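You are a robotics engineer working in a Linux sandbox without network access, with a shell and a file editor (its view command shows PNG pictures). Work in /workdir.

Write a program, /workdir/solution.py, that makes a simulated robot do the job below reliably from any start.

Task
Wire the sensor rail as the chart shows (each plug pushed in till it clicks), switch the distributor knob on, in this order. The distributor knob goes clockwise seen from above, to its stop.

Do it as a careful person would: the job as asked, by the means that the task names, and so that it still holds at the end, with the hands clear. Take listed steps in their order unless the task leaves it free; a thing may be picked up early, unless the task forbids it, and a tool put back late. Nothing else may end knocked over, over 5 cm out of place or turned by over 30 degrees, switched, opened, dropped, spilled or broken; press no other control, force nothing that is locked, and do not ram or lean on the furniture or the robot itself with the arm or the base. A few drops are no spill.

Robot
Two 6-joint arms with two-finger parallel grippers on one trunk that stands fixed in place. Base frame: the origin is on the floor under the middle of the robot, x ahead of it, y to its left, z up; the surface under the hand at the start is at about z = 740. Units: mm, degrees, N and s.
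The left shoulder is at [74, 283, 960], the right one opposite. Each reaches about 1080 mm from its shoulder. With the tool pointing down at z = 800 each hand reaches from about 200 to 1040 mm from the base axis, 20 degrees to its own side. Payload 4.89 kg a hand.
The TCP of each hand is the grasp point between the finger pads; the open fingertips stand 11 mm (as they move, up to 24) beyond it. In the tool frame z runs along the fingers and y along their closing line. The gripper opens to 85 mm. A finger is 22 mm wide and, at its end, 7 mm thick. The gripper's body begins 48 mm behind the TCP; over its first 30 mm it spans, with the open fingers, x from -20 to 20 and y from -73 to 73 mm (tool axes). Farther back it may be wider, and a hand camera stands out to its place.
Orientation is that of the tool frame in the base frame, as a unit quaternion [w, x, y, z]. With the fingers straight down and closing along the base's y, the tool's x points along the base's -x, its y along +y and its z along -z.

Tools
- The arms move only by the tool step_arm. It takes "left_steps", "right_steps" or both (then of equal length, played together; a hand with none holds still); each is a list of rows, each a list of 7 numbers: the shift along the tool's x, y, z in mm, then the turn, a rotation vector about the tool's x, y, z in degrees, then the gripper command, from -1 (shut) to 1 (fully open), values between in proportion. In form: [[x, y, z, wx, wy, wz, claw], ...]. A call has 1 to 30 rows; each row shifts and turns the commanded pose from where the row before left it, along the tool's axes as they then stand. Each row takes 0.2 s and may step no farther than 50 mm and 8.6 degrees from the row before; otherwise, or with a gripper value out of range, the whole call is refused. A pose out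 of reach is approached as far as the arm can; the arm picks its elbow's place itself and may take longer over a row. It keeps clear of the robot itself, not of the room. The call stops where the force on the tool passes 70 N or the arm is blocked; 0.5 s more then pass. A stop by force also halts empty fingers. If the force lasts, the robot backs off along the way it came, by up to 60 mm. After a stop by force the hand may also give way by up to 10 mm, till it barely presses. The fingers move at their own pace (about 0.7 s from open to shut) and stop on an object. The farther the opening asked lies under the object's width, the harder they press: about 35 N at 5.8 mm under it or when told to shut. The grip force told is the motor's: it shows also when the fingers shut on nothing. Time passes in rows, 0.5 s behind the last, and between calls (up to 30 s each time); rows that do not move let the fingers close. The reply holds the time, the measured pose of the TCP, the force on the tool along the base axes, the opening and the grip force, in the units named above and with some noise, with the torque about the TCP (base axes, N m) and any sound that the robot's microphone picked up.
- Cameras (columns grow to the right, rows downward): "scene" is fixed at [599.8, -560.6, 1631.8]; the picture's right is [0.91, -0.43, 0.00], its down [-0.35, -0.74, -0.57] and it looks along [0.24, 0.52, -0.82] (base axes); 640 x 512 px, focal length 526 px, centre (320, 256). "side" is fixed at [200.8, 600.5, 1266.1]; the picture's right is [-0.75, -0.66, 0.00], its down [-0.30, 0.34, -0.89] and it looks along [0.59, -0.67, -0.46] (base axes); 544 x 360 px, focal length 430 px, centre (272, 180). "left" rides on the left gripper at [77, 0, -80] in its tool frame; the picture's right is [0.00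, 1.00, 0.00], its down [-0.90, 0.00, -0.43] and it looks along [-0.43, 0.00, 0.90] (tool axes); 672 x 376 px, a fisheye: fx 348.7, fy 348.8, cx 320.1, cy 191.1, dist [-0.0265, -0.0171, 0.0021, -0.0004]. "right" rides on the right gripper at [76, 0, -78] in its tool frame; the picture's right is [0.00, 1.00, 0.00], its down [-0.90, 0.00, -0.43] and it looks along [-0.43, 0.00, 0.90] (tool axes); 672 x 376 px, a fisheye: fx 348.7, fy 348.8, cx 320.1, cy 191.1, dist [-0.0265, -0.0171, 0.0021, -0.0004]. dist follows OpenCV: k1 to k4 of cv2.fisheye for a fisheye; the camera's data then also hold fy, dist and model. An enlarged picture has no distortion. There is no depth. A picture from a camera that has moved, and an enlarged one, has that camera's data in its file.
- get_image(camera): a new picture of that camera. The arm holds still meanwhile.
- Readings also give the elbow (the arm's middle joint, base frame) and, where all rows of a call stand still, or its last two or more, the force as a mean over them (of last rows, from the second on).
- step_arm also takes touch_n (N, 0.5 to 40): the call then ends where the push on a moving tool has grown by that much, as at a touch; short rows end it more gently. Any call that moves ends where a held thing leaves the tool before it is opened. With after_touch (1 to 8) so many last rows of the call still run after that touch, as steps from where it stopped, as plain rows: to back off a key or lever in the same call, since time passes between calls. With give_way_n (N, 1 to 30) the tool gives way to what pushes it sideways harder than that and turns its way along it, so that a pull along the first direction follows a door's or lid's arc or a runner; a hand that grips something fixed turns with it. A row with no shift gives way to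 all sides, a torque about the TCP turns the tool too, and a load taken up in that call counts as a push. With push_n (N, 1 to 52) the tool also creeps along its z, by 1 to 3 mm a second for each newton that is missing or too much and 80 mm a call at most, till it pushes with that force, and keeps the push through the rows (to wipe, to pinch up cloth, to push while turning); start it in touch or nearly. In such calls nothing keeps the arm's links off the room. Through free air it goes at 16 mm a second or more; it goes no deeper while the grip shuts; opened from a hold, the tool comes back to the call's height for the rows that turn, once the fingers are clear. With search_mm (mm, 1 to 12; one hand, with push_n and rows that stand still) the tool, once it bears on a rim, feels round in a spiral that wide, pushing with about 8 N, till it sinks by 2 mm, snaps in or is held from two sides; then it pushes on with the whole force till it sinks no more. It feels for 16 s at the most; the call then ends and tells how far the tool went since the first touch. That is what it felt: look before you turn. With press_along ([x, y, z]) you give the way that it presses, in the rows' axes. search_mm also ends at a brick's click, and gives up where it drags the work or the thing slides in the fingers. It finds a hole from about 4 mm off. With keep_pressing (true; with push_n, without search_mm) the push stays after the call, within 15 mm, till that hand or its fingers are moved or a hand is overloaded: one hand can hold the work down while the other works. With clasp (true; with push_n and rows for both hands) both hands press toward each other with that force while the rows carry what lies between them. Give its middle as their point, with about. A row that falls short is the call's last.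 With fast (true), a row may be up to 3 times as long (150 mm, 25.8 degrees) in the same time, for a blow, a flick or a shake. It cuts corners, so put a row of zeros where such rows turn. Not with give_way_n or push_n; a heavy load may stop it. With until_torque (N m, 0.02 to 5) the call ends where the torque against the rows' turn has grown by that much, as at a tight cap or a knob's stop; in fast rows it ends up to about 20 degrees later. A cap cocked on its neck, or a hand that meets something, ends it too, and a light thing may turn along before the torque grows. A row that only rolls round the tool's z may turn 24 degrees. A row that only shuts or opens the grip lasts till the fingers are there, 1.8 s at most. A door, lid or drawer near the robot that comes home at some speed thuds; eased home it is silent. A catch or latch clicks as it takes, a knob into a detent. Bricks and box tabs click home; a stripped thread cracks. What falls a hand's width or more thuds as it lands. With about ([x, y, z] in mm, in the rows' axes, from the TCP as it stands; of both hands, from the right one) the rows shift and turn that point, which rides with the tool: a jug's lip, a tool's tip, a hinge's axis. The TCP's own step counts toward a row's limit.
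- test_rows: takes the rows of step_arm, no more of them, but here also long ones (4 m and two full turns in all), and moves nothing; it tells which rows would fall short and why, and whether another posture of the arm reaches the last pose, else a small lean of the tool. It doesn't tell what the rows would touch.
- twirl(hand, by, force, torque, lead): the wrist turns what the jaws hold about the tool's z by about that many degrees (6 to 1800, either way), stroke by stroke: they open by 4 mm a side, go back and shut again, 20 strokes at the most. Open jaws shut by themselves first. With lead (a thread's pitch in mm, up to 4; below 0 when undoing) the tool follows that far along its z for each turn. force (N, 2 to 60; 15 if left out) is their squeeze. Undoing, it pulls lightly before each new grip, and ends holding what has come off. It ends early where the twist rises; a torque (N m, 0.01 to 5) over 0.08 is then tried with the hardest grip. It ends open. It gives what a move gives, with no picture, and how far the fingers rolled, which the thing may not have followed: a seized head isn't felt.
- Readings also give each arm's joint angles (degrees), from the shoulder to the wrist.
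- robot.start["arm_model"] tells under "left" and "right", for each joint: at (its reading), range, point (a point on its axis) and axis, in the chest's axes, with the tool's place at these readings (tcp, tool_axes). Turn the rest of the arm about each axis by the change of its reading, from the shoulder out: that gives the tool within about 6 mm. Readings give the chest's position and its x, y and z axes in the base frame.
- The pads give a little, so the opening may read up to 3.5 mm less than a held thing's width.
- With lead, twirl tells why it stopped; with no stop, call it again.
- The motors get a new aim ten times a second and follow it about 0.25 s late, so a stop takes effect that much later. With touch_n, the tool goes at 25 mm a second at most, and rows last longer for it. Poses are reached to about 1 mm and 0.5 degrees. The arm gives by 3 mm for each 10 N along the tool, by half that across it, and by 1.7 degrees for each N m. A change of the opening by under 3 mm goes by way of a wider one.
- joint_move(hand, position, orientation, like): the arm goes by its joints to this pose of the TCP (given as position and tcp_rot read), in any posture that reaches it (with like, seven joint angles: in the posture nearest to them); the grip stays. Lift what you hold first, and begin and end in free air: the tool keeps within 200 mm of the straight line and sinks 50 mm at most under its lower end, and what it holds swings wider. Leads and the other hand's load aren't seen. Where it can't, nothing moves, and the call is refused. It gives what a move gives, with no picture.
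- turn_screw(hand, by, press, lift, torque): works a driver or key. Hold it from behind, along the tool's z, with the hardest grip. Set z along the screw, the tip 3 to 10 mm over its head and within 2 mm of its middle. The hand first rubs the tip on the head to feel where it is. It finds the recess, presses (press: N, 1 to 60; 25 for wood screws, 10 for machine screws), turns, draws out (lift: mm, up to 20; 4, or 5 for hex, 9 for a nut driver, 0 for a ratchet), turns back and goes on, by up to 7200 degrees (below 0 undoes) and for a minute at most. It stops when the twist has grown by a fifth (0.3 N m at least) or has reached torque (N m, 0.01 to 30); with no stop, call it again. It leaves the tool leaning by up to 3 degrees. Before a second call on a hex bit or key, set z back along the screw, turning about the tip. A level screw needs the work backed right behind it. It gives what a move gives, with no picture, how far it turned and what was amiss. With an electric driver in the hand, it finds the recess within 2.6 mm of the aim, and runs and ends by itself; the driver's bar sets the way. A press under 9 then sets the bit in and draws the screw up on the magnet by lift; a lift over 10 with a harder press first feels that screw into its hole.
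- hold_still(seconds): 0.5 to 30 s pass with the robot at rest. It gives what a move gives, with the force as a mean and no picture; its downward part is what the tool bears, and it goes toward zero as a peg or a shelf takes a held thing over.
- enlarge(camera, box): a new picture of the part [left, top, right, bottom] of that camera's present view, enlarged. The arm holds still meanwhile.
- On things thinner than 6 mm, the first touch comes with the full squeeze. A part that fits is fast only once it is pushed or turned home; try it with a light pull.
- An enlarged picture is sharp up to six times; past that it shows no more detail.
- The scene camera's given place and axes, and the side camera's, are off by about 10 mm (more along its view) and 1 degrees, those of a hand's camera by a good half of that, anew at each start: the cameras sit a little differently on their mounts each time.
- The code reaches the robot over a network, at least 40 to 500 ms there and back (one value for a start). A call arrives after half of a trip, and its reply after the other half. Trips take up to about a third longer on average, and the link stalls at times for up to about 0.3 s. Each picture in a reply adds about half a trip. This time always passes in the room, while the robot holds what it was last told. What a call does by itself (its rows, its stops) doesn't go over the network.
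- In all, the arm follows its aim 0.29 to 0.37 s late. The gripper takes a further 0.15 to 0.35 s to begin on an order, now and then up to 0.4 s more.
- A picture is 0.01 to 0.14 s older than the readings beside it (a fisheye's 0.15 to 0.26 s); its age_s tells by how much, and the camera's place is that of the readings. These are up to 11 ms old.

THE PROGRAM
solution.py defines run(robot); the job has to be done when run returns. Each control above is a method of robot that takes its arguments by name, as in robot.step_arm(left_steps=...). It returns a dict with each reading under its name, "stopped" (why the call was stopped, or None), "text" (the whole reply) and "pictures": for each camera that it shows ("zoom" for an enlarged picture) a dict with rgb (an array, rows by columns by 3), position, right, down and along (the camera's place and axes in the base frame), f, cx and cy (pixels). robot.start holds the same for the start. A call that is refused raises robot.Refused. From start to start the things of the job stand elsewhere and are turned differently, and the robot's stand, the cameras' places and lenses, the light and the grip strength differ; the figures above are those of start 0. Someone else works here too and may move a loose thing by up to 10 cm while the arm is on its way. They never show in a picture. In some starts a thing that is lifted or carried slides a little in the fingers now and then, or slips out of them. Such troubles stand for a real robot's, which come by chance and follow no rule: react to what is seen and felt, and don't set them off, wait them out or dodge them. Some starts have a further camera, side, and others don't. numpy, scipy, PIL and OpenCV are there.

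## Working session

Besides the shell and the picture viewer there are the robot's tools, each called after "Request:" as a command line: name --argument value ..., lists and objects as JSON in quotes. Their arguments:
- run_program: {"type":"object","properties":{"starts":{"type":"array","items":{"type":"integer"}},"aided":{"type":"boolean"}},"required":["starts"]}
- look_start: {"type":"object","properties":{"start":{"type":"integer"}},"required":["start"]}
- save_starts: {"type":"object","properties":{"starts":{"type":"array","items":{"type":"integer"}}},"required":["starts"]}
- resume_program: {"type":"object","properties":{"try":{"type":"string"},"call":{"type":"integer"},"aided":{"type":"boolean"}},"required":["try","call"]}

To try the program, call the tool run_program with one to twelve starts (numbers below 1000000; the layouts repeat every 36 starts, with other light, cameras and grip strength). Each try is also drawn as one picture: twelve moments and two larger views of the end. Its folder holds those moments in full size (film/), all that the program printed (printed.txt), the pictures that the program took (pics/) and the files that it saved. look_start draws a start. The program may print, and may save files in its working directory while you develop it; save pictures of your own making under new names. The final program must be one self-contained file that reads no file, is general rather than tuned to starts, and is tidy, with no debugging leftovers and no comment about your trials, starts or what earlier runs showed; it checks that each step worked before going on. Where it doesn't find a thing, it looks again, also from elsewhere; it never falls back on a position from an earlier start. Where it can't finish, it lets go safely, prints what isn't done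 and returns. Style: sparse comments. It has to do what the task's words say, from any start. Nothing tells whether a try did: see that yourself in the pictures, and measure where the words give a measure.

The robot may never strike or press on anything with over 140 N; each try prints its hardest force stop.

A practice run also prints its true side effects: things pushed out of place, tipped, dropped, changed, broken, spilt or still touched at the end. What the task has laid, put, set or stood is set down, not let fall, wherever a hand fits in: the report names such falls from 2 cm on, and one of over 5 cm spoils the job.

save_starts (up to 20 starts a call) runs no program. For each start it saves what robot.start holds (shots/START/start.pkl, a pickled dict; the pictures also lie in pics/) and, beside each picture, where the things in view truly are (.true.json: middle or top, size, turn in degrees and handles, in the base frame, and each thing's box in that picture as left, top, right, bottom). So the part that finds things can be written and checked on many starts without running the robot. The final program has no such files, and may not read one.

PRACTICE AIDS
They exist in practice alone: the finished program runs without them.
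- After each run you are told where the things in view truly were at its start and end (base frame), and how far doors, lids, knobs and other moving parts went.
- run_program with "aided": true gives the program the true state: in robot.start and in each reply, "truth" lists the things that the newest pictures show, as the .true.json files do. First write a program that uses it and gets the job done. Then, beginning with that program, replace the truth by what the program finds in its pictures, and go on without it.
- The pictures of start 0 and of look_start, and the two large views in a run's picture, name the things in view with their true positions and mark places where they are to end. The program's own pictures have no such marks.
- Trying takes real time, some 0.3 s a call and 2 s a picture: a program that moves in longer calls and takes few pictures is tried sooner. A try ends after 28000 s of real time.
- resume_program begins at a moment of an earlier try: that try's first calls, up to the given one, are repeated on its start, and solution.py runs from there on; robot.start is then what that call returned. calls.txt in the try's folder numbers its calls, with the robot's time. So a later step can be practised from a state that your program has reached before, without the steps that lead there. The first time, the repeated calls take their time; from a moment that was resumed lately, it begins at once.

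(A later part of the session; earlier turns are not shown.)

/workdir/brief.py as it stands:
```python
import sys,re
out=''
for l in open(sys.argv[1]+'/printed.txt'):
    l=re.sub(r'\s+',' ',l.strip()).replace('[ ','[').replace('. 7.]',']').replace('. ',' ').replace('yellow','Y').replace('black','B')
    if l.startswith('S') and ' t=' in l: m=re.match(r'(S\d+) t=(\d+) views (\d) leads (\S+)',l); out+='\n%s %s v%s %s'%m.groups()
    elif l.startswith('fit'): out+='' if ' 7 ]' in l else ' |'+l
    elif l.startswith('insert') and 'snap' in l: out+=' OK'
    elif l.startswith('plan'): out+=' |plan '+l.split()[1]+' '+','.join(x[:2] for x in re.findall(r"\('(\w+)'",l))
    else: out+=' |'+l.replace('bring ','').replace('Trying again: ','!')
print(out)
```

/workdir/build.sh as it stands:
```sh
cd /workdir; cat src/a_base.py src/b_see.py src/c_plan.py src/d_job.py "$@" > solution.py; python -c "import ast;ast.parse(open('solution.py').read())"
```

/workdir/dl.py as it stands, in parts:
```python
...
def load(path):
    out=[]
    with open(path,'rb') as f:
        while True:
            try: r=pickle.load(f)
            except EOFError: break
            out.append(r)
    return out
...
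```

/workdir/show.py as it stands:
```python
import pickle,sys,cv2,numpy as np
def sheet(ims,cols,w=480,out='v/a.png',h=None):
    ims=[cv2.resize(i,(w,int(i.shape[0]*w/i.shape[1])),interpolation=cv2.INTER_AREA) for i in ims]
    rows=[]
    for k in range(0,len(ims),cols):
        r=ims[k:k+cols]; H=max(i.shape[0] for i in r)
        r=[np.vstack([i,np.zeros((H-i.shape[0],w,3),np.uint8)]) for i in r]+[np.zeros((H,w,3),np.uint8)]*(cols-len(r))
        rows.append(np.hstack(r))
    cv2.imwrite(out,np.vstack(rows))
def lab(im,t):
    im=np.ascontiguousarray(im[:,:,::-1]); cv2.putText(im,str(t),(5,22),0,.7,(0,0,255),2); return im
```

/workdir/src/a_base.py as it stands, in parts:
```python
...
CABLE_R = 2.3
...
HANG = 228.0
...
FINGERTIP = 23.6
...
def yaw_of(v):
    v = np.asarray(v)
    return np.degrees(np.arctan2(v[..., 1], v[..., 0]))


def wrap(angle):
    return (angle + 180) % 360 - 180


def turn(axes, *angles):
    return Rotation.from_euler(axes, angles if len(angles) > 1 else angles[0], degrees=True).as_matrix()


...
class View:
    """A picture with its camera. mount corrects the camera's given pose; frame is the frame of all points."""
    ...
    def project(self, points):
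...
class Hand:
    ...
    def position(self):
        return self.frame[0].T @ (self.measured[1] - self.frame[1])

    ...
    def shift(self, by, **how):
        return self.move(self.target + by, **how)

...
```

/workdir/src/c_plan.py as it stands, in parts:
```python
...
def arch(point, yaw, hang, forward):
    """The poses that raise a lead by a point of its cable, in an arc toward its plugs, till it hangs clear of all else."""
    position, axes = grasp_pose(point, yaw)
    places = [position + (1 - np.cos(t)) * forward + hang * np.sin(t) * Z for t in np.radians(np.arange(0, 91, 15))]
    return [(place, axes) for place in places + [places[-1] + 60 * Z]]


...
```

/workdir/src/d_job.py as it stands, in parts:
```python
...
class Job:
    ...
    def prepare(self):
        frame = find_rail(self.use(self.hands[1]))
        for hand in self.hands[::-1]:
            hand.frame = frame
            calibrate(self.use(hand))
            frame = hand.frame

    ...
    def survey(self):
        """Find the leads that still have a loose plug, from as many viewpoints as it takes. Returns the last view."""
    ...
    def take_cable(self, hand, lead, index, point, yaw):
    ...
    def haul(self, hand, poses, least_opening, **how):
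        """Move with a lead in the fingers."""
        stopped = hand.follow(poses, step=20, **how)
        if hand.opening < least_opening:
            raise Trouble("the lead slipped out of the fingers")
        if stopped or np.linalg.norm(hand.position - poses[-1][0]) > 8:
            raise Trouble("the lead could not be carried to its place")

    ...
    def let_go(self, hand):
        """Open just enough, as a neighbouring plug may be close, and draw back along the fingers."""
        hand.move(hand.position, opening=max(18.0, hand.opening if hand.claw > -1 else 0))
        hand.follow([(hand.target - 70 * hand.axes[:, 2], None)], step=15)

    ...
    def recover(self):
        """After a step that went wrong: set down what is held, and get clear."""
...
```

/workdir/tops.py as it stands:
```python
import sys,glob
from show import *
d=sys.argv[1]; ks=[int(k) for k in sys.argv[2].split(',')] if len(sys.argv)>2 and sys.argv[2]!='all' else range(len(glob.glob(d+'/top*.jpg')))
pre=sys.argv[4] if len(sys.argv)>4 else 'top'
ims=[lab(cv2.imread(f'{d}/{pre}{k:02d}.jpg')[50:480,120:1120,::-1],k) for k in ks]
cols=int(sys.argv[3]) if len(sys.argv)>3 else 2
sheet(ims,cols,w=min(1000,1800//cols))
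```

Request:
run_program --starts '[18,1,7,13]' --aided true

```text
start 18: the program ran to its end; ended at 943 s after 413 calls; force stops 0; side effects: none; picture: runs/015_start18/film.png
truly, at the start (base frame, mm): yellow lead middle [295.0, 235.0, 743.0]; yellow plug middle [406.0, 187.0, 747.0], turned 127.0 degrees; yellow plug middle [368.0, 138.0, 747.0], turned 45.0 degrees; yellow lead middle [304.0, -75.0, 747.0]; yellow plug middle [407.0, -8.0, 747.0], turned 110.0 degrees; yellow plug middle [426.0, -68.0, 747.0], turned -145.0 degrees; black lead middle [384.0, -34.0, 743.0]; black plug middle [483.0, 22.0, 747.0], turned -82.0 degrees; black plug middle [515.0, -37.0, 747.0], turned -77.0 degrees; black lead middle [329.0, -312.0, 743.0]; black plug middle [443.0, -267.0, 747.0], turned 76.0 degrees; black plug middle [450.0, -328.0, 747.0], turned -65.0 degrees; yellow lead middle [383.0, 256.0, 744.0]; yellow plug middle [488.0, 318.0, 747.0], turned 107.0 degrees; yellow plug middle [505.0, 259.0, 747.0], turned 106.0 degrees; yellow lead middle [304.0, -106.0, 743.0]
truly, at the end (base frame, mm): yellow lead middle [409.0, 168.0, 762.0]; yellow plug middle [523.0, 230.0, 784.0], turned -57.0 degrees; yellow plug middle [523.0, 105.0, 785.0], turned 84.0 degrees; yellow lead middle [278.0, -403.0, 751.0]; yellow plug middle [337.0, -356.0, 747.0], turned -66.0 degrees; yellow plug middle [370.0, -525.0, 747.0], turned -149.0 degrees; black lead middle [415.0, 78.0, 765.0]; black plug middle [523.0, 170.0, 785.0], turned 71.0 degrees; black plug middle [523.0, -16.0, 785.0], turned 87.0 degrees; black lead middle [414.0, -77.0, 764.0]; black plug middle [523.0, 15.0, 784.0], turned 2.0 degrees; black plug middle [523.0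, -170.0, 785.0], turned -88.0 degrees; yellow lead middle [418.0, 182.0, 768.0]; yellow plug middle [523.0, 290.0, 785.0], turned -87.0 degrees; yellow plug middle [523.0, 75.0, 785.0], turned -84.0 degrees; yellow lead middle [408.0, -167.0, 762.0]
 insert PORT 4 [10.2  0.3 -0.8] heard: snap
S16 t=695 views 1 leads 2/2 doubt [11, 2]
drag black [-102. -221.    7.] -60 at 28 -> [-268. -204.    7.] -110
Trying again: the lead could not be carried to its place.
S17 t=732 views 1 leads 2/2 doubt [11, 2]
plug black [-190. -220.    7.] -84 -> EJECT
Trying again: a cable lies in the fingers' way.
S18 t=747 views 1 leads 2/2 doubt [3, 2]
drag black [-190. -218.    7.] -84 at 84 -> [-236. -212.    7.] -100
S19 t=782 views 1 leads 2/2 doubt [8, 2]
plug black [-230. -210.    7.] -108 -> EJECT
  fit [-227.4 -209.4    7. ] -105 0 0.6
  insert EJECT [9.5 0.2 0.1] heard: snap
S20 t=832 views 1 leads 1/1 doubt [1]
plan 3.49 [('TOOL', -416, '', [])]
plug yellow [-168. -527.    7.] -60 -> TOOL
Trying again: the place is out of the camera's reach.
S21 t=848 views 1 leads 1/1 doubt [2]
plan 3.49 [('TOOL', -415, '', [])]
plug yellow [-168. -525.    7.] -60 -> TOOL
Trying again: the plug cannot be grasped.
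S22 t=858 views 1 leads 1/1 doubt [2]
plan 3.49 [('TOOL', -416, '', [])]
plug yellow [-168. -526.    7.] -60 -> TOOL
Trying again: the plug cannot be grasped.
S23 t=866 views 1 leads 1/1 doubt [2]
plan 3.49 [('TOOL', -416, '', [])]
plug yellow [-166. -528.    7.] -60 -> TOOL
Trying again: the plug cannot be grasped.
S24 t=874 views 1 leads 1/1 doubt [2]
plan 3.49 [('TOOL', -416, '', [])]
plug yellow [-166. -527.    7.] -60 -> TOOL
Trying again: the plug cannot be grasped.
S25 t=882 views 1 leads 1/1 doubt [1]
plan 3.49 [('TOOL', -417, '', [])]
plug yellow [-166. -527.    7.] -60 -> TOOL
Trying again: the plug cannot be grasped.
S26 t=891 views 1 leads 1/1 doubt [2]
plan 3.49 [('TOOL', -416, '', [])]
plug yellow [-168. -526.    7.] -60 -> TOOL
Trying again: the plug cannot be grasped.
S27 t=901 views 1 leads 1/1 doubt [1]
plan 3.49 [('TOOL', -416, '', [])]
plug yellow [-166. -528.    7.] -60 -> TOOL
Trying again: the plug cannot be grasped.
S28 t=910 views 1 leads 1/1 doubt [2]
plan 3.49 [('TOOL', -417, '', [])]
plug yellow [-166. -527.    7.] -60 -> TOOL
Trying again: the plug cannot be grasped.
S29 t=920 views 1 leads 1/1 doubt [2]
plan 3.49 [('TOOL', -416, '', [])]
plug yellow [-166. -527.    7.] -60 -> TOOL
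Trying again: the plug cannot be grasped.
S30 t=929 views 1 leads 1/1 doubt [2]
plan 3.49 [('TOOL', -416, '', [])]
plug yellow [-168. -526.    7.] -60 -> TOOL
Trying again: the plug cannot be grasped.
Giving up: the wiring could not be finished. Not done: the lead from TOOL to PORT 6, switching the distributor on.

start 1: the program ran to its end; ended at 1173 s after 429 calls; force stops 0; side effects: none; picture: runs/015_start1/film.png
truly, at the start (base frame, mm): yellow lead middle [663.0, 12.0, 743.0]; yellow plug middle [781.0, 41.0, 747.0], turned 68.0 degrees; yellow plug middle [780.0, -21.0, 747.0], turned -73.0 degrees; yellow lead middle [644.0, -172.0, 743.0]; yellow plug middle [762.0, -138.0, 747.0], turned -82.0 degrees; yellow plug middle [763.0, -200.0, 747.0], turned -75.0 degrees; black lead middle [650.0, -136.0, 744.0]; black plug middle [768.0, -106.0, 747.0], turned -90.0 degrees; black plug middle [768.0, -168.0, 747.0], turned -90.0 degrees; black lead middle [788.0, -631.0, 743.0]; black plug middle [872.0, -543.0, 747.0], turned 100.0 degrees; black plug middle [904.0, -596.0, 747.0], turned -40.0 degrees; yellow lead middle [761.0, 129.0, 743.0]; yellow plug middle [857.0, 201.0, 747.0], turned 112.0 degrees; yellow plug middle [884.0, 145.0, 747.0], turned -63.0 degrees; yellow lead middle [704.0, -516.0, 743.0]
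truly, at the end (base frame, mm): yellow lead middle [709.0, -34.0, 763.0]; yellow plug middle [823.0, 30.0, 785.0], turned -88.0 degrees; yellow plug middle [823.0, -95.0, 785.0], turned 65.0 degrees; yellow lead middle [709.0, -365.0, 763.0]; yellow plug middle [823.0, -305.0, 785.0], turned -68.0 degrees; yellow plug middle [823.0, -430.0, 785.0], turned 89.0 degrees; black lead middle [715.0, -278.0, 764.0]; black plug middle [823.0, -185.0, 785.0], turned -91.0 degrees; black plug middle [823.0, -370.0, 785.0], turned -62.0 degrees; black lead middle [714.0, -122.0, 767.0]; black plug middle [823.0, -30.0, 785.0], turned -85.0 degrees; black plug middle [823.0, -215.0, 785.0], turned 90.0 degrees; yellow lead middle [717.0, -14.0, 768.0]; yellow plug middle [823.0, 90.0, 785.0], turned -88.0 degrees; yellow plug middle [823.0, -125.0, 785.0], turned -87.0 degrees; yellow lead middle [724.0, -369.0, 764.0]
ds 5/5 doubt [-1, 9, 7, -1, -1]
plug yellow [-133. -369.    7.] -72 -> PART
  fit [-132.7 -366.3    7. ] -70 0 0.78
  insert PART [10.9 -0.1  0.1] heard: snap
S5 t=459 views 2 leads 4/4 doubt [-1, 6, -1, 0]
plan 4.79 [('EJECT', 69, '', []), ('STOP', 211, '', []), ('LIFT', -414, 120, []), ('CLAMP', 341, 320, [])]
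plug black [-88.  34.   7.] 0 -> EJECT
  fit [-87.9  33.2   7. ] -3 0 0.59
  insert EJECT [10.   0.  -0.6] heard: snap
S6 t=520 views 1 leads 4/4 doubt [12, 6, -1, 21]
plug black [-58.  59.   7.] 48 -> PORT 4
  fit [-56.2  59.    5.4] 50 -1 0.53
  insert PORT 4 [10.5 -0.1 -0.9] heard: snap
S7 t=583 views 2 leads 3/3 doubt [6, -1, 2]
plan 4.51 [('STOP', 212, '', []), ('LIFT', -414, 120, []), ('CLAMP', 341, 320, [])]
plug yellow [-58. 179.   7.] 0 -> PORT 1
  fit [-59.8 178.8   7. ] -1 0 0.82
  insert PORT 1 [ 9.9  0.8 -0. ] heard: snap
S8 t=644 views 1 leads 3/3 doubt [6, 8, 21]
plug yellow [-39. 225.   7.] 24 -> STOP
  fit [-41.8 223.    7. ] 18 0 0.79
  insert STOP [ 9.6 -0.1  0. ] heard: snap
S9 t=706 views 2 leads 2/2 doubt [7, 3]
plan 4.38 [('LIFT', -414, 120, []), ('CLAMP', 341, 320, [])]
relay black [ -25. -415.] at 0 -> -135.0 40.0
S10 t=780 views 2 leads 2/2 doubt [2, 0]
plan 2.61 [('LIFT', 44, '', []), ('CLAMP', 341, 320, [])]
plug black [-142.   92.    7.] 0 -> LIFT
  fit [-142.6   91.8    7. ] 1 0 0.59
  insert LIFT [9.4 0.5 0.6] heard: snap
S11 t=834 views 1 leads 2/2 doubt [9, 20]
plug black [-127.  -12.    7.] -48 -> PORT 5
Trying again: a cable lies in the fingers' way.
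S12 t=850 views 1 leads 2/2 doubt [2, 17]
drag black [-127.  -12.    7.] -48 at 28 -> [-236.  -57.    7.] -100
S13 t=905 views 2 leads 2/2 doubt [8, 3]
plug black [-233.  -55.    7.] -96 -> PORT 5
  fit [-233.2  -54.5    7. ] -99 0 0.63
  insert PORT 5 [10.6  0.1  0.2] heard: snap
S14 t=971 views 2 leads 1/1 doubt [0]
plan 1.41 [('CLAMP', 341, 320, [])]
relay yellow [-48. 341.] at 0 -> -90.0 320.0
S15 t=1028 views 1 leads 1/1 doubt [2]
plan 0.27 [('CLAMP', 315, '', [])]
plug yellow [-100.  265.    7.] 0 -> PORT 2
  fit [-101.2  264.4    7. ] 3 0 0.81
  insert PORT 2 [10.   0.1  0. ] heard: snap
S16 t=1082 views 1 leads 1/1 doubt [6]
plug yellow [-69. 319.   7.] 60 -> CLAMP
  fit [-69.5 316.2   7. ] 56 0 0.82
  insert CLAMP [ 9.5  0.4 -0.2] heard: snap
S17 t=1137 views 1 leads 0/0 doubt []
knob 0 -55.0100886472399 apheard: click 12.7 stopped in row 5 (right hand): the torque grew by the amount asked; the commanded pose is now the measured one
lamp 0.41558442 2.7582417

start 7: the program ran to its end; ended at 887 s after 354 calls; force stops 0; side effects: none; picture: runs/015_start7/film.png
truly, at the start (base frame, mm): yellow lead middle [528.0, 64.0, 743.0]; yellow plug middle [649.0, 81.0, 747.0], turned 83.0 degrees; yellow plug middle [642.0, 19.0, 747.0], turned -95.0 degrees; yellow lead middle [603.0, -192.0, 743.0]; yellow plug middle [713.0, -160.0, 747.0], turned 97.0 degrees; yellow plug middle [725.0, -221.0, 747.0], turned -77.0 degrees; black lead middle [602.0, -104.0, 743.0]; black plug middle [712.0, -51.0, 747.0], turned -72.0 degrees; black plug middle [723.0, -112.0, 747.0], turned 93.0 degrees; black lead middle [563.0, -453.0, 743.0]; black plug middle [656.0, -374.0, 747.0], turned 95.0 degrees; black plug middle [683.0, -430.0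, 747.0], turned -46.0 degrees; yellow lead middle [535.0, 216.0, 743.0]; yellow plug middle [655.0, 238.0, 747.0], turned 84.0 degrees; yellow plug middle [651.0, 177.0, 747.0], turned -92.0 degrees; yellow lead middle [543.0, -303.0, 743.0]
truly, at the end (base frame, mm): yellow lead middle [669.0, 82.0, 763.0]; yellow plug middle [773.0, 190.0, 785.0], turned -87.0 degrees; yellow plug middle [773.0, -25.0, 785.0], turned -82.0 degrees; yellow lead middle [676.0, -250.0, 778.0]; yellow plug middle [773.0, -205.0, 785.0], turned -85.0 degrees; yellow plug middle [773.0, -330.0, 785.0], turned -82.0 degrees; black lead middle [665.0, -22.0, 762.0]; black plug middle [773.0, 70.0, 784.0], turned -41.0 degrees; black plug middle [773.0, -116.0, 785.0], turned 89.0 degrees; black lead middle [666.0, -186.0, 762.0]; black plug middle [773.0, -85.0, 785.0], turned -73.0 degrees; black plug middle [773.0, -270.0, 785.0], turned 85.0 degrees; yellow lead middle [659.0, 66.0, 764.0]; yellow plug middle [773.0, 130.0, 785.0], turned -87.0 degrees; yellow plug middle [773.0, 5.0, 785.0], turned 160.0 degrees; yellow lead middle [672.0, -264.0, 793.0]
 -299, []), ('STOP', 356, '', [])]
plug black [-78.  49.   7.] 12 -> LIFT
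  fit [-78.3  48.7   7. ] 10 0 0.49
  insert LIFT [10.1 -0.  -1.1] heard: snap
S4 t=292 views 1 leads 5/5 doubt [8, 23, 0, -2, -1]
plug black [-63.   1.   7.] -36 -> PORT 5
  fit [-62.4   1.1   7. ] -37 0 0.52
  insert PORT 5 [ 9.6  0.2 -0.6] heard: snap
S5 t=337 views 1 leads 4/4 doubt [20, 0, -2, -1]
plan 4.74 [('STOP', 356, '', []), ('PART', -90, '', [-190]), ('EJECT', -339, '', []), ('TOOL', -190, -299, [])]
plug yellow [-146.  312.    7.] 0 -> PORT 1
  fit [-146.4  312.6    7. ] 0 0 0.8
  insert PORT 1 [10.2  0.1  0.5] heard: snap
S6 t=406 views 1 leads 4/4 doubt [21, 7, 0, -1]
plug yellow [-135.  367.    7.] 72 -> STOP
  fit [-136.3  364.9    7. ] 73 0 0.81
  insert STOP [10.5  0.  -0.4] heard: snap
S7 t=463 views 1 leads 3/3 doubt [21, 0, -1]
plan 4.67 [('PART', -90, '', [-189]), ('EJECT', -339, '', []), ('TOOL', -189, -299, [])]
relay yellow [-214. -189.] at 0 -> -90.0 -460.0
S8 t=516 views 1 leads 3/3 doubt [22, 0, 2]
plan 3.29 [('PART', -90, '', []), ('EJECT', -340, '', []), ('TOOL', -453, -299, [])]
plug yellow [ -64. -120.    7.] 12 -> PART
  fit [ -65.1 -120.8    7. ] 11 0 0.81
  insert PART [10.6  0.2 -0.4] heard: snap
S9 t=567 views 1 leads 3/3 doubt [23, 9, -1]
plug yellow [-67. -63.   7.] 36 -> PORT 8
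  fit [-68.  -62.2   7. ] 39 0 0.8
  insert PORT 8 [10.  -0.1 -0.7] heard: snap
S10 t=610 views 1 leads 2/2 doubt [23, -1]
plan 3.13 [('EJECT', -340, '', []), ('TOOL', -454, -299, [])]
plug black [-146. -278.    7.] 24 -> PORT 4
  fit [-134. -274.    7.] 26 0 0.56
  insert PORT 4 [10.2  0.1 -0.4] heard: snap
S11 t=664 views 1 leads 2/2 doubt [11, -1]
plug black [-109. -265.    7.] -72 -> EJECT
  fit [-109.3 -263.8    7. ] -70 0 0.64
  insert EJECT [10.  -0.  -0.4] heard: snap
S12 t=708 views 1 leads 1/1 doubt [-1]
plan 1.65 [('TOOL', -453, -299, [])]
relay yellow [-183. -454.] at 0 -> -135.0 -300.0
S13 t=758 views 1 leads 1/1 doubt [2]
plan 0.34 [('TOOL', -298, '', [])]
plug yellow [-146. -268.    7.] -12 -> PORT 6
  fit [-148.1 -268.1    7. ] -15 0 0.8
  insert PORT 6 [9.6 0.1 0.1] heard: snap
S14 t=811 views 1 leads 1/1 doubt [7]
plug yellow [-112. -311.    7.] -60 -> TOOL
  fit [-114.3 -307.3    7. ] -59 0 0.82
  insert TOOL [9.5 0.2 0.1] heard: snap
S15 t=855 views 1 leads 0/0 doubt []
knob 0 -53.06879588171885 apheard: click 12.1 stopped in row 4 (right hand): the torque grew by the amount asked; the commanded pose is now the measured one
lamp 0.42735043 1.7443609

start 13: the program ran to its end; ended at 1043 s after 435 calls; force stops 0; side effects: none; picture: runs/015_start13/film.png
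truly, at the start (base frame, mm): yellow lead middle [635.0, 90.0, 744.0]; yellow plug middle [757.0, 84.0, 747.0], turned -107.0 degrees; yellow plug middle [739.0, 25.0, 747.0], turned -153.0 degrees; yellow lead middle [690.0, -256.0, 745.0]; yellow plug middle [758.0, -155.0, 747.0], turned -46.0 degrees; yellow plug middle [792.0, -194.0, 747.0], turned -56.0 degrees; black lead middle [736.0, 32.0, 743.0]; black plug middle [858.0, 29.0, 747.0], turned -101.0 degrees; black plug middle [840.0, -31.0, 747.0], turned 64.0 degrees; black lead middle [703.0, -383.0, 743.0]; black plug middle [825.0, -371.0, 747.0], turned 64.0 degrees; black plug middle [815.0, -432.0, 747.0], turned -84.0 degrees; yellow lead middle [673.0, 211.0, 743.0]; yellow plug middle [794.0, 226.0, 747.0], turned 61.0 degrees; yellow plug middle [786.0, 165.0, 747.0], turned -79.0 degrees; yellow lead middle [719.0, -283.0, 744.0]
truly, at the end (base frame, mm): yellow lead middle [759.0, 66.0, 764.0]; yellow plug middle [873.0, 130.0, 785.0], turned -92.0 degrees; yellow plug middle [873.0, 5.0, 784.0], turned -35.0 degrees; yellow lead middle [775.0, -266.0, 772.0]; yellow plug middle [873.0, -145.0, 785.0], turned 89.0 degrees; yellow plug middle [872.0, -390.0, 784.0], turned -78.0 degrees; black lead middle [765.0, -23.0, 764.0]; black plug middle [873.0, 70.0, 785.0], turned 2.0 degrees; black plug middle [873.0, -115.0, 785.0], turned 91.0 degrees; black lead middle [765.0, -177.0, 764.0]; black plug middle [872.0, -85.0, 786.0], turned -99.0 degrees; black plug middle [873.0, -270.0, 785.0], turned 89.0 degrees; yellow lead middle [769.0, 82.0, 764.0]; yellow plug middle [873.0, 190.0, 785.0], turned -78.0 degrees; yellow plug middle [873.0, -26.0, 785.0], turned 86.0 degrees; yellow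 lead middle [759.0, -268.0, 763.0]
5, 260, []), ('STOP', 412, 340, []), ('TOOL', -406, -299, [])]
plug black [-33. 128.   7.] -12 -> LIFT
  fit [-32.6 129.4   7. ] -16 0 0.55
  insert LIFT [ 9.  -0.2 -0.4] heard: snap
S8 t=461 views 1 leads 4/4 doubt [10, 3, -2, 3]
plug black [-23. 111.   7.] 0 -> PORT 5
  fit [-22.8 113.9   7. ] 2 0 0.53
  insert PORT 5 [ 9.9 -0.2  0.2] heard: snap
S9 t=512 views 1 leads 3/3 doubt [-1, -1, -1]
plan 4.12 [('CLAMP', 306, 260, []), ('STOP', 414, 340, []), ('TOOL', -405, -299, [])]
relay yellow [-183.  307.] at 0 -> -90.0 260.0
S10 t=566 views 1 leads 3/3 doubt [3, 1, -2]
plan 3.13 [('CLAMP', 260, '', []), ('STOP', 411, 340, []), ('TOOL', -406, -299, [])]
plug yellow [-98. 306.   7.] 0 -> CLAMP
  fit [-98.5 307.5   7. ] 1 0 0.81
  insert CLAMP [ 9.5 -0.2 -0.4] heard: snap
S11 t=610 views 1 leads 3/3 doubt [12, -2, 2]
plug yellow [-75. 189.   7.] -24 -> PORT 2
  fit [-74.8 189.8   7. ] -24 0 0.82
  insert PORT 2 [ 9.3 -0.2 -0.6] heard: snap
S12 t=652 views 1 leads 2/2 doubt [1, -2]
plan 2.96 [('STOP', 413, 340, []), ('TOOL', -408, -299, [])]
relay yellow [-228.  413.] at 0 -> -135.0 340.0
S13 t=702 views 1 leads 2/2 doubt [4, -2]
plan 1.92 [('STOP', 344, '', []), ('TOOL', -408, -299, [])]
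plug yellow [-144.  305.    7.] 12 -> PORT 1
  fit [-143.6  304.8    7. ] 6 0 0.81
  insert PORT 1 [ 9.4 -0.4 -0.5] heard: snap
S14 t=752 views 1 leads 2/2 doubt [11, -2]
plug yellow [-131.  364.    7.] 72 -> STOP
  fit [-132.6  362.1    7. ] 69 0 0.79
  insert STOP [ 9.9 -0.2  0.2] heard: snap
S15 t=797 views 1 leads 1/1 doubt [-2]
plan 1.6 [('TOOL', -406, -299, [])]
relay yellow [-225. -407.] at 0 -> -135.0 -300.0
S16 t=850 views 1 leads 1/1 doubt [3]
plan 1.89 [('TOOL', -292, -319, [])]
relay yellow [-225. -292.] at 0 -> -135.0 -320.0
S17 t=898 views 1 leads 1/1 doubt [4]
plan 1.93 [('TOOL', -336, -319, [])]
relay yellow [-275. -337.] at 0 -> -90.0 -320.0
Trying again: the fingers closed to 0.0 mm.
S18 t=922 views 1 leads 1/1 doubt [0]
plan 2.28 [('TOOL', -338, '', [])]
plug yellow [-197. -243.    7.] 0 -> PORT 6
  fit [-199.7 -242.6    7. ] 6 0 0.82
  insert PORT 6 [ 9.8 -0.2  0.2] heard: snap
S19 t=970 views 1 leads 1/1 doubt [5]
plug yellow [-192. -317.    7.] -84 -> TOOL
  fit [-191.6 -315.1    7. ] -86 0 0.81
  insert TOOL [ 9.4 -0.  -0.4] heard: snap
S20 t=1013 views 1 leads 0/0 doubt []
knob 12 -53.6113609811803 apheard: click 13.7 stopped in row 4 (right hand): the torque grew by the amount asked; the commanded pose is now the measured one
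lamp 0.43820226 2.2727273
```

```bash
cd /workdir; python brief.py runs/015_start18 | head -23 | cut -c1-170; python tops.py runs/015_start18 1,3,4,6,8,9,11,13,15,16,17,20 3 raw
```

```text
S0 60 v1 6/6 |plan 8.69 ST,LI,PA,CL,EJ,TO |relay Y [-123 266.] at 8 -> -90.0 360.0
S1 119 v1 6/6 |plan 6.68 ST,CL,LI,PA,EJ,TO |plug Y [-101 202] -36 -> STOP OK
S2 170 v1 6/6 |plug Y [-125 116] -48 -> PORT 1 OK
S3 213 v1 5/5 |plan 6.29 CL,LI,PA,EJ,TO |plug Y [-114 289] -12 -> PORT 2 OK
S4 269 v1 5/5 |plug Y [-98 335] 60 -> CLAMP OK
S5 313 v1 4/4 |plan 5.93 LI,PA,EJ,TO |!the lead cannot be lifted.
S6 329 v1 4/4 |plan 7.72 PA,LI,EJ,TO |relay B [-121 -26.] at -44 -> -135.0 340.0 |!a cable lies in the fingers' way.
S7 348 v1 4/4 |plan 7.68 PA,LI,EJ,TO |relay B [-122 -26.] at 44 -> -135.0 360.0 |!a cable lies in the fingers' way.
S8 368 v1 4/4 |plan 7.68 PA,LI,EJ,TO |!the lead cannot be lifted.
S9 384 v1 4/4 |plan 11.48 PA,LI,EJ,TO |!the lead cannot be lifted.
S10 399 v1 4/4 |plan 15.5 PA,LI,TO,EJ |plug Y [-164 -193] -24 -> PART OK
S11 453 v1 4/4 |plug Y [-69 -121] 24 -> PORT 8 OK
S12 496 v1 3/3 |plan 5.23 LI,EJ,TO |relay Y [-197 -65.] at 12 -> -90.0 -400.0
S13 550 v1 3/3 |plan 6.27 LI,EJ,TO |plug B [-56 23] 12 -> LIFT OK
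S14 598 v1 3/3 |plug B [-25 -13] -36 -> PORT 5 OK
S15 639 v1 2/2 |plan 6.06 EJ,TO |plug B [-96 -267] 0 -> PORT 4 OK
S16 695 v1 2/2 |drag B [-102 -221] -60 at 28 -> [-268 -204] -110 |!the lead could not be carried to its place.
S17 732 v1 2/2 |plug B [-190 -220] -84 -> EJECT |!a cable lies in the fingers' way.
S18 747 v1 2/2 |drag B [-190 -218] -84 at 84 -> [-236 -212] -100
S19 782 v1 2/2 |plug B [-230 -210] -108 -> EJECT OK
S20 832 v1 1/1 |plan 3.49 TO |plug Y [-168 -527] -60 -> TOOL |!the place is out of the camera's reach.
S21 848 v1 1/1 |plan 3.49 TO |plug Y [-168 -525] -60 -> TOOL |!the plug cannot be grasped.
```

View /workdir/v/a.png

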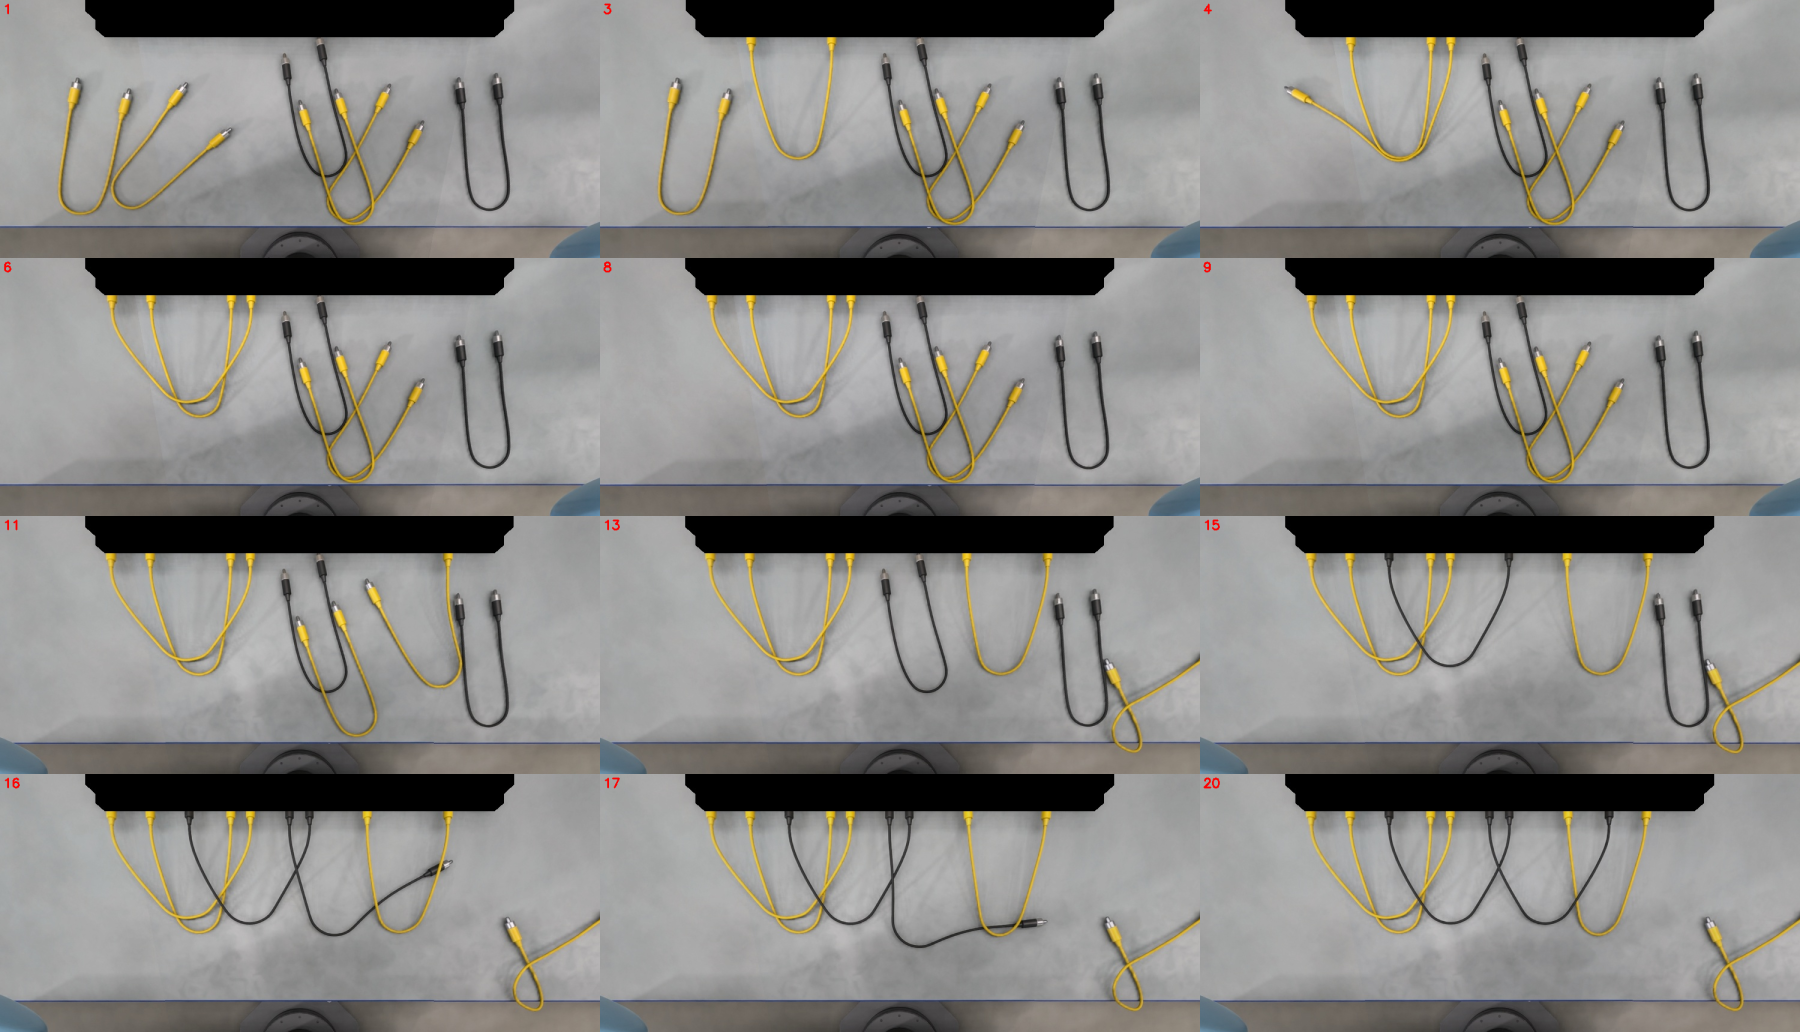

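```bash
cd /workdir; for s in 1 7 13; do python brief.py runs/015_start$s | grep -E "relay|!|drag|feel" | cut -c1-150; echo; done; python tops.py runs/015_start13 0,1,2,3,4,7,15,16,17 3 raw
```

```text
S2 236 v2 5/5 |plan 6.35 PA,EJ,ST,LI,CL |relay Y [-160 29.] at 20 -> -135.0 -320.0
S9 706 v2 2/2 |plan 4.38 LI,CL |relay B [-25 -415.] at 0 -> -135.0 40.0
S11 834 v1 2/2 |plug B [-127 -12] -48 -> PORT 5 |!a cable lies in the fingers' way.
S12 850 v1 2/2 |drag B [-127 -12] -48 at 28 -> [-236 -57] -100
S14 971 v2 1/1 |plan 1.41 CL |relay Y [-48 341.] at 0 -> -90.0 320.0

S1 125 v1 6/6 |plan 5.11 ST,PA,LI,EJ,TO |relay Y [-221 317.] at 0 -> -135.0 360.0
S7 463 v1 3/3 |plan 4.67 PA,EJ,TO |relay Y [-214 -189.] at 0 -> -90.0 -460.0
S12 708 v1 1/1 |plan 1.65 TO |relay Y [-183 -454.] at 0 -> -135.0 -300.0

S0 58 v1 6/6 |plan 7.2 PA,EJ,LI,ST,CL,TO |relay Y [-176 -133.] at 0 -> -135.0 -400.0
S3 212 v1 5/5 |plan 5.85 EJ,LI,ST,CL,TO |relay B [-151 -288.] at 0 -> -90.0 -20.0
S6 360 v1 4/4 |plan 4.51 LI,TO,ST,CL |relay Y [-222 181.] at 0 -> -135.0 420.0
S9 512 v1 3/3 |plan 4.12 CL,ST,TO |relay Y [-183 307.] at 0 -> -90.0 260.0
S12 652 v1 2/2 |plan 2.96 ST,TO |relay Y [-228 413.] at 0 -> -135.0 340.0
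S15 797 v1 1/1 |plan 1.6 TO |relay Y [-225 -407.] at 0 -> -135.0 -300.0
S16 850 v1 1/1 |plan 1.89 TO |relay Y [-225 -292.] at 0 -> -135.0 -320.0
S17 898 v1 1/1 |plan 1.93 TO |relay Y [-275 -337.] at 0 -> -90.0 -320.0 |!the fingers closed to 0.0 mm.
```

View /workdir/v/a.png

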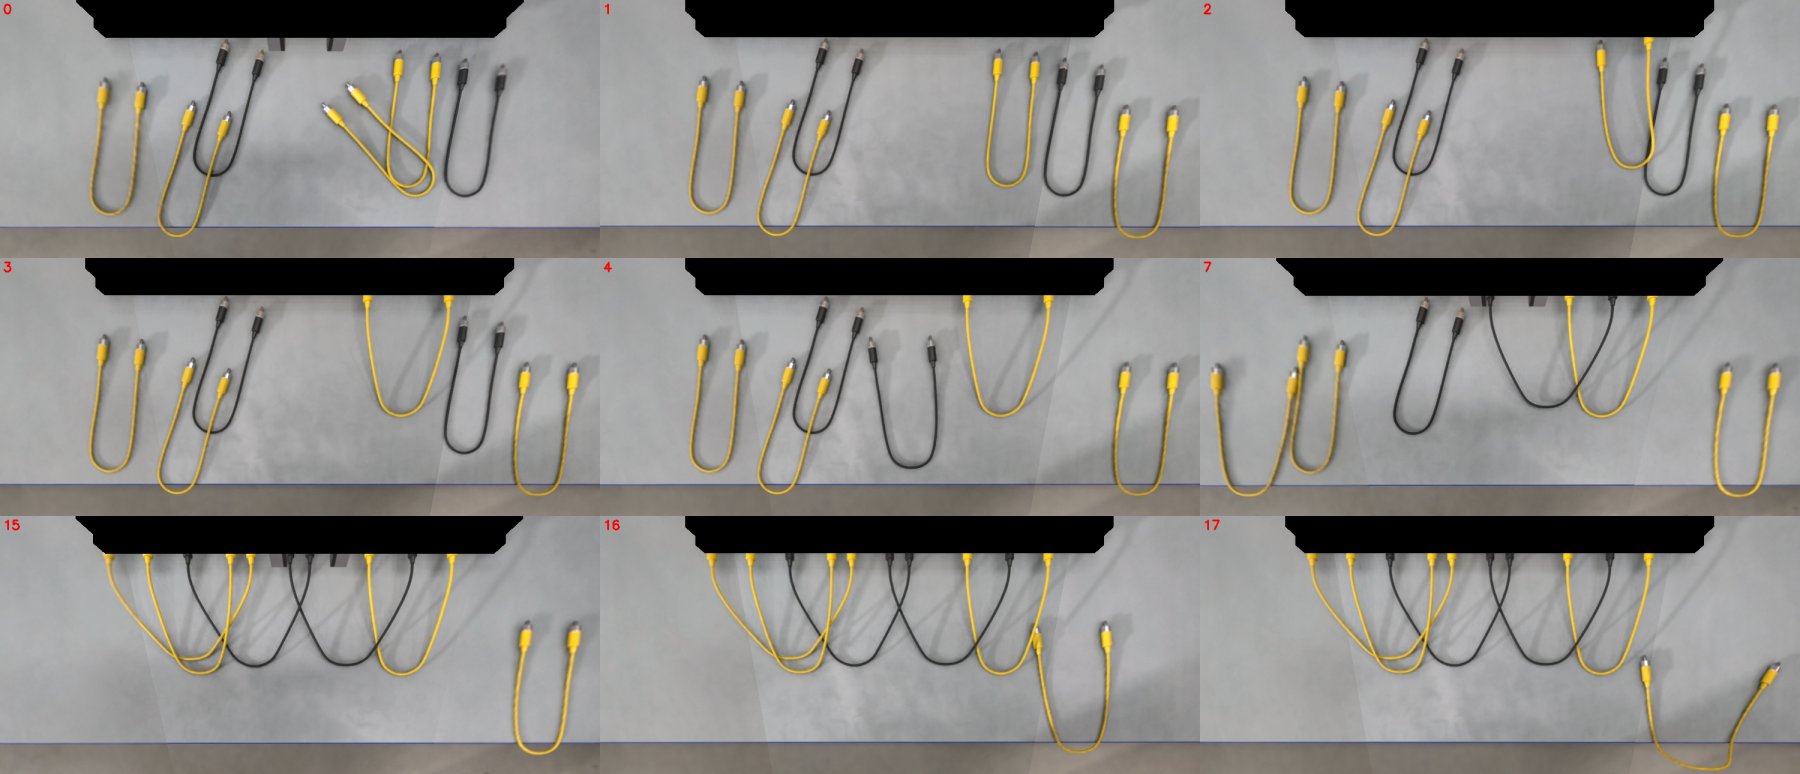

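```bash
cd /workdir; awk '$2>850 && $2<900' runs/015_start13/trace.txt | cut -c1-190; echo; awk '$2>496 && $2<552' runs/015_start18/trace.txt | cut -c1-190; ls runs/015_start13/film | head -20
```

```text
348 850.2 r view_from<_dev_vf [690.0, -100.8, 1225.4] F [0.7, -0.6, 0.7] o 19.0 0.0
352 858.6 r hover<take_cable [559.6, -467.6, 870.1] F [0.6, 0.0, -0.8] o 21.4 0.0
354 860.5 r close_on<take_cable [556.3, -401.8, 827.4] F [-0.2, -0.5, -0.3] o 15.7 0.0
355 861.4 r trim<close_on [556.3, -399.1, 827.2] F [-0.8, 1.0, -0.5] o 15.7 0.1
356 862.2 r trim<close_on [556.4, -400.6, 826.5] F [-0.5, 0.6, 0.6] o 15.7 0.1
357 865.3 r close_on<take_cable [556.6, -401.1, 768.2] F [-0.1, -0.3, 0.4] o 15.7 0.2
358 867.4 r close_on<take_cable [556.2, -401.2, 763.6] F [-0.7, -2.0, 1.6] o 15.7 0.0
359 868.6 r grip<close_on [556.2, -401.2, 762.9] F [0.4, -0.1, -0.4] o 3.4 34.2
360 882.8 r haul<lay_out [669.6, -389.9, 1052.2] F [0.0, -0.1, -0.4] o 3.4 34.8
361 884.8 r haul<lay_out [740.2, -419.2, 1050.4] F [-0.3, 0.2, -0.4] o 3.4 34.8
362 889.7 r haul<lay_out [556.2, -418.1, 776.6] F [-0.7, 0.2, 0.0] o 3.4 34.4
363 891.5 r lay_out<advance [557.1, -419.3, 765.9] F [-0.7, 0.0, -0.8] o 3.4 35.0
364 892.6 r let_go<lay_out [557.4, -420.1, 766.1] F [-0.7, -0.2, -0.3] o 17.7 0.3
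365 894.3 r let_go<lay_out [557.0, -419.8, 836.5] F [-0.3, 0.1, 0.8] o 17.7 0.1
366 898.0 r view_from<_dev_vf [684.6, -96.1, 1221.9] F [-0.2, 0.6, 0.1] o 17.7 0.1

209 508.1 r hover<take_cable [279.5, -155.4, 872.8] F [-0.7, -0.7, 1.4] o 22.6 0.0
211 510.2 r close_on<take_cable [242.5, -117.5, 825.7] F [0.6, 0.1, 0.4] o 16.4 0.1
212 513.3 r close_on<take_cable [243.8, -118.8, 770.1] F [0.0, 0.1, -0.3] o 16.4 0.0
213 515.6 r close_on<take_cable [242.5, -117.7, 764.2] F [-0.5, 0.3, -0.3] o 16.4 0.0 stopped in row 8 (right hand): the force on the tool changed by as much as was asked; the commanded pose
214 516.9 r grip<close_on [242.6, -117.7, 764.6] F [0.4, -0.5, 1.1] o 4.1 29.7
215 531.6 r haul<lay_out [350.5, -65.9, 1064.5] F [0.0, 0.0, -0.8] o 3.9 29.6
216 536.5 r haul<lay_out [446.0, -399.3, 1065.6] F [-0.6, 0.8, 0.2] o 3.9 29.8
217 541.8 r haul<lay_out [249.7, -400.9, 778.9] F [0.9, -0.2, 1.0] o 3.9 29.9
218 543.7 r lay_out<advance [250.5, -399.4, 767.4] F [0.4, 0.0, -0.4] o 3.9 29.9
219 545.0 r let_go<lay_out [250.2, -398.6, 767.6] F [-0.6, -0.6, 1.6] o 17.6 0.1
220 546.7 r let_go<lay_out [284.0, -399.0, 829.6] F [-0.1, 0.1, -0.9] o 17.6 0.1
221 550.4 r view_from<_dev_vf [324.7, -4.9, 1225.8] F [0.1, -0.5, 0.6] o 17.6 0.2
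00_0s.png
01_24s.png
02_77s.png
03_113s.png
04_177s.png
05_226s.png
06_333s.png
07_428s.png
08_596s.png
09_737s.png
10_981s.png
11_1043s.png
```

```bash
cd /workdir; cat >> src/dev.py <<'E'

import builtins
def print(*a):
    with open('log.txt', 'a') as fh: builtins.print(*a, file=fh)
    if str(a[0]).startswith(('Giving', 'Trying', 'The plug', 'lamp', 'EXP')): builtins.print(*a)
E
sed -i "s#open(sys.argv\[1\]+'/printed.txt')#open(sys.argv[1]+('/log.txt' if __import__('os').path.exists(sys.argv[1]+'/log.txt') else '/printed.txt'))#" brief.py
cat > src/x_lay.py <<'E'

def _exp(robot):
    job = Job(robot); job.prepare(); job.survey()
    lead = max(job.leads, key=lambda l: l.middle[1])
    n = 0
    for extra, off, lean, y in [(-45,0,0,420),(-45,0,0,440),(-45,0,0,420),(10,0,0,440),(10,0,0,420),(10,0,0,440),(10,3,28,420),(10,-7,0,440),(10,0,0,420),(10,11,0,440),(35,0,0,420),(35,-3,28,440),(35,7,0,420),(35,0,0,440)]:
        middle = len(lead.path) // 2
        i = middle + off
        point, yaw = lead.path[i] * [1, 1, 0] + CABLE_R * Z, wrap(2 * float(yaw_of(lead.path[i - 3] - lead.path[i + 3]))) / 2
        hand = job.hands[0]; hang = HANG + 4 * abs(off)
        plugs = np.mean([end.position for end in lead.ends], axis=0)
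        up = arch(point, yaw, hang, 0.6 * (plugs - point) * [1, 1, 0])
        bend = np.array([-295.0, y, CABLE_R])
        tilt = turn("y", lean)
        down = [(place + FINGERTIP * (tilt @ Z - Z) + lean / 6 * Z, tilt @ axes) for place, axes in arch(bend, np.copysign(90, yaw), hang, (hang + extra) * X)[::-1]]
        try:
            job.take_cable(hand, lead, i, point, yaw)
            job.haul(hand, [(place + hand.target - up[0][0], None) for place, _ in up[1:]], 2, touch_n=7)
            job.haul(hand, down[:1], 2, settle=3)
            def snap(k):
                c = hand.frame[0] @ np.array([-170, y, 120]) + hand.frame[1]
                uv = View(robot.start['pictures']['scene']).project(c)
                box = [int(max(0, uv[0] - 130)), int(max(0, uv[1] - 110)), int(min(640, uv[0] + 130)), int(min(512, uv[1] + 110))]
                cv2.imwrite('s%02d_%d.jpg' % (n, k), robot.enlarge(camera='scene', box=box)['pictures']['zoom']['rgb'][..., ::-1])
            snap(0)
            job.haul(hand, down[1:5], 2); snap(1)
            job.haul(hand, down[5:-1] + [(down[-1][0] + 12 * Z, None)], 2)
            hand.shift(-11 * Z, step=2, touch_n=4); snap(2)
            job.let_go(hand)
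        except Trouble as t:
            print('EXP', t); job.recover()
        job.survey(); n += 1
        lead = max(job.leads, key=lambda l: l.middle[1])
        print('EXP', extra, 4 * off, lean, [((e.position[:2] - [0, y]).round().astype(int).tolist(), round(e.yaw)) for e in lead.ends], (lead.path[len(lead.path) // 2][:2] - [0, y]).round())
_run = _exp
E
./build.sh src/dev.py src/x_lay.py; python - <<'E'
import json,glob
for s in (17,7,5,9,11):
    t=json.load(open(glob.glob(f'/workdir/shots/{s}/pics/*scene.true.json')[0]))
    t=t if isinstance(t,list) else t.get('things',t)
    print(s,[(x['name'][:8],[round(v) for v in x.get('middle',x.get('top'))[:2]]) for x in t if 'plug' not in x['name']])
E
```

```text
Traceback (most recent call last):
  File "<stdin>", line 5, in <module>
TypeError: 'NoneType' object is not subscriptable
```

Request:
run_program --starts '[7]' --aided true

```text
start 7: the program crashed; ended at 3 s after 1 calls; force stops 0; side effects: none; picture: runs/016_start7/film.png
truly, at the start (base frame, mm): yellow lead middle [528.0, 64.0, 743.0]; yellow plug middle [649.0, 81.0, 747.0], turned 83.0 degrees; yellow plug middle [642.0, 19.0, 747.0], turned -95.0 degrees; yellow lead middle [603.0, -192.0, 743.0]; yellow plug middle [713.0, -160.0, 747.0], turned 97.0 degrees; yellow plug middle [725.0, -221.0, 747.0], turned -77.0 degrees; black lead middle [602.0, -104.0, 743.0]; black plug middle [712.0, -51.0, 747.0], turned -72.0 degrees; black plug middle [723.0, -112.0, 747.0], turned 93.0 degrees; black lead middle [563.0, -453.0, 743.0]; black plug middle [656.0, -374.0, 747.0], turned 95.0 degrees; black plug middle [683.0, -430.0, 747.0], turned -46.0 degrees; yellow lead middle [535.0, 216.0, 743.0]; yellow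 plug middle [655.0, 238.0, 747.0], turned 84.0 degrees; yellow plug middle [651.0, 177.0, 747.0], turned -92.0 degrees; yellow lead middle [543.0, -303.0, 743.0]
truly, at the end (base frame, mm): yellow lead middle [528.0, 64.0, 743.0]; yellow plug middle [649.0, 81.0, 747.0], turned 83.0 degrees; yellow plug middle [642.0, 19.0, 747.0], turned -95.0 degrees; yellow lead middle [603.0, -192.0, 743.0]; yellow plug middle [713.0, -160.0, 747.0], turned 97.0 degrees; yellow plug middle [725.0, -221.0, 747.0], turned -77.0 degrees; black lead middle [602.0, -104.0, 743.0]; black plug middle [712.0, -51.0, 747.0], turned -72.0 degrees; black plug middle [723.0, -112.0, 747.0], turned 93.0 degrees; black lead middle [563.0, -453.0, 743.0]; black plug middle [656.0, -374.0, 747.0], turned 95.0 degrees; black plug middle [683.0, -430.0, 747.0], turned -46.0 degrees; yellow lead middle [535.0, 216.0, 743.0]; yellow plug middle [655.0, 238.0, 747.0], turned 84.0 degrees; yellow plug middle [651.0, 177.0, 747.0], turned -92.0 degrees; yellow lead middle [543.0, -303.0, 743.0]
Traceback (most recent call last):
  File "solution.py", line 1426, in run
    _run(_Spy(robot))
    ~~~~^^^^^^^^^^^^^
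  File "solution.py", line 1461, in _exp
    job = Job(robot); job.prepare(); job.survey()
                      ~~~~~~~~~~~^^
  File "solution.py", line 970, in prepare
    frame = find_rail(self.use(self.hands[1]))
                      ~~~~~~~~^^^^^^^^^^^^^^^
  File "solution.py", line 965, in use
    other.park()
    ~~~~~~~~~~^^
  File "solution.py", line 277, in park
    self.follow(self.rise(200) + [(place, self.frame[0].T @ tool_axes())], step=48)
    ~~~~~~~~~~~^^^^^^^^^^^^^^^^^^^^^^^^^^^^^^^^^^^^^^^^^^^^^^^^^^^^^^^^^^^^^^^^^^^^
  File "solution.py", line 219, in follow
    self._read(self.robot.step_arm(**{f"{self.side}_steps": [row for row, _ in batch]}, **limits))
               ~~~~~~~~~~~~~~~~~~~^^^^^^^^^^^^^^^^^^^^^^^^^^^^^^^^^^^^^^^^^^^^^^^^^^^^^^^^^^^^^^^
  File "solution.py", line 1421, in g
    with open('trace.txt', 'a') as fh: print(s.n, r['clock'], side[0], '<'.join(names[:2]), r[side + '_position'], 'F', r[side + '_ft_force'], 'o', r[side + '_opening'], r[side + '_gripper_force'], *extra, file=fh)
                                       ~~~~~^^^^^^^^^^^^^^^^^^^^^^^^^^^^^^^^^^^^^^^^^^^^^^^^^^^^^^^^^^^^^^^^^^^^^^^^^^^^^^^^^^^^^^^^^^^^^^^^^^^^^^^^^^^^^^^^^^^^^^^^^^^^^^^^^^^^^^^^^^^^^^^^^^^^^^^^^^^^^^^^^^^^^^^^^^
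TypeError: print() got an unexpected keyword argument 'file'
```

```bash
cd /workdir; sed -i "s/as fh: print(s.n,/as fh: builtins.print(s.n,/" src/dev.py; ./build.sh src/dev.py src/x_lay.py
```

```text
(no output)
```

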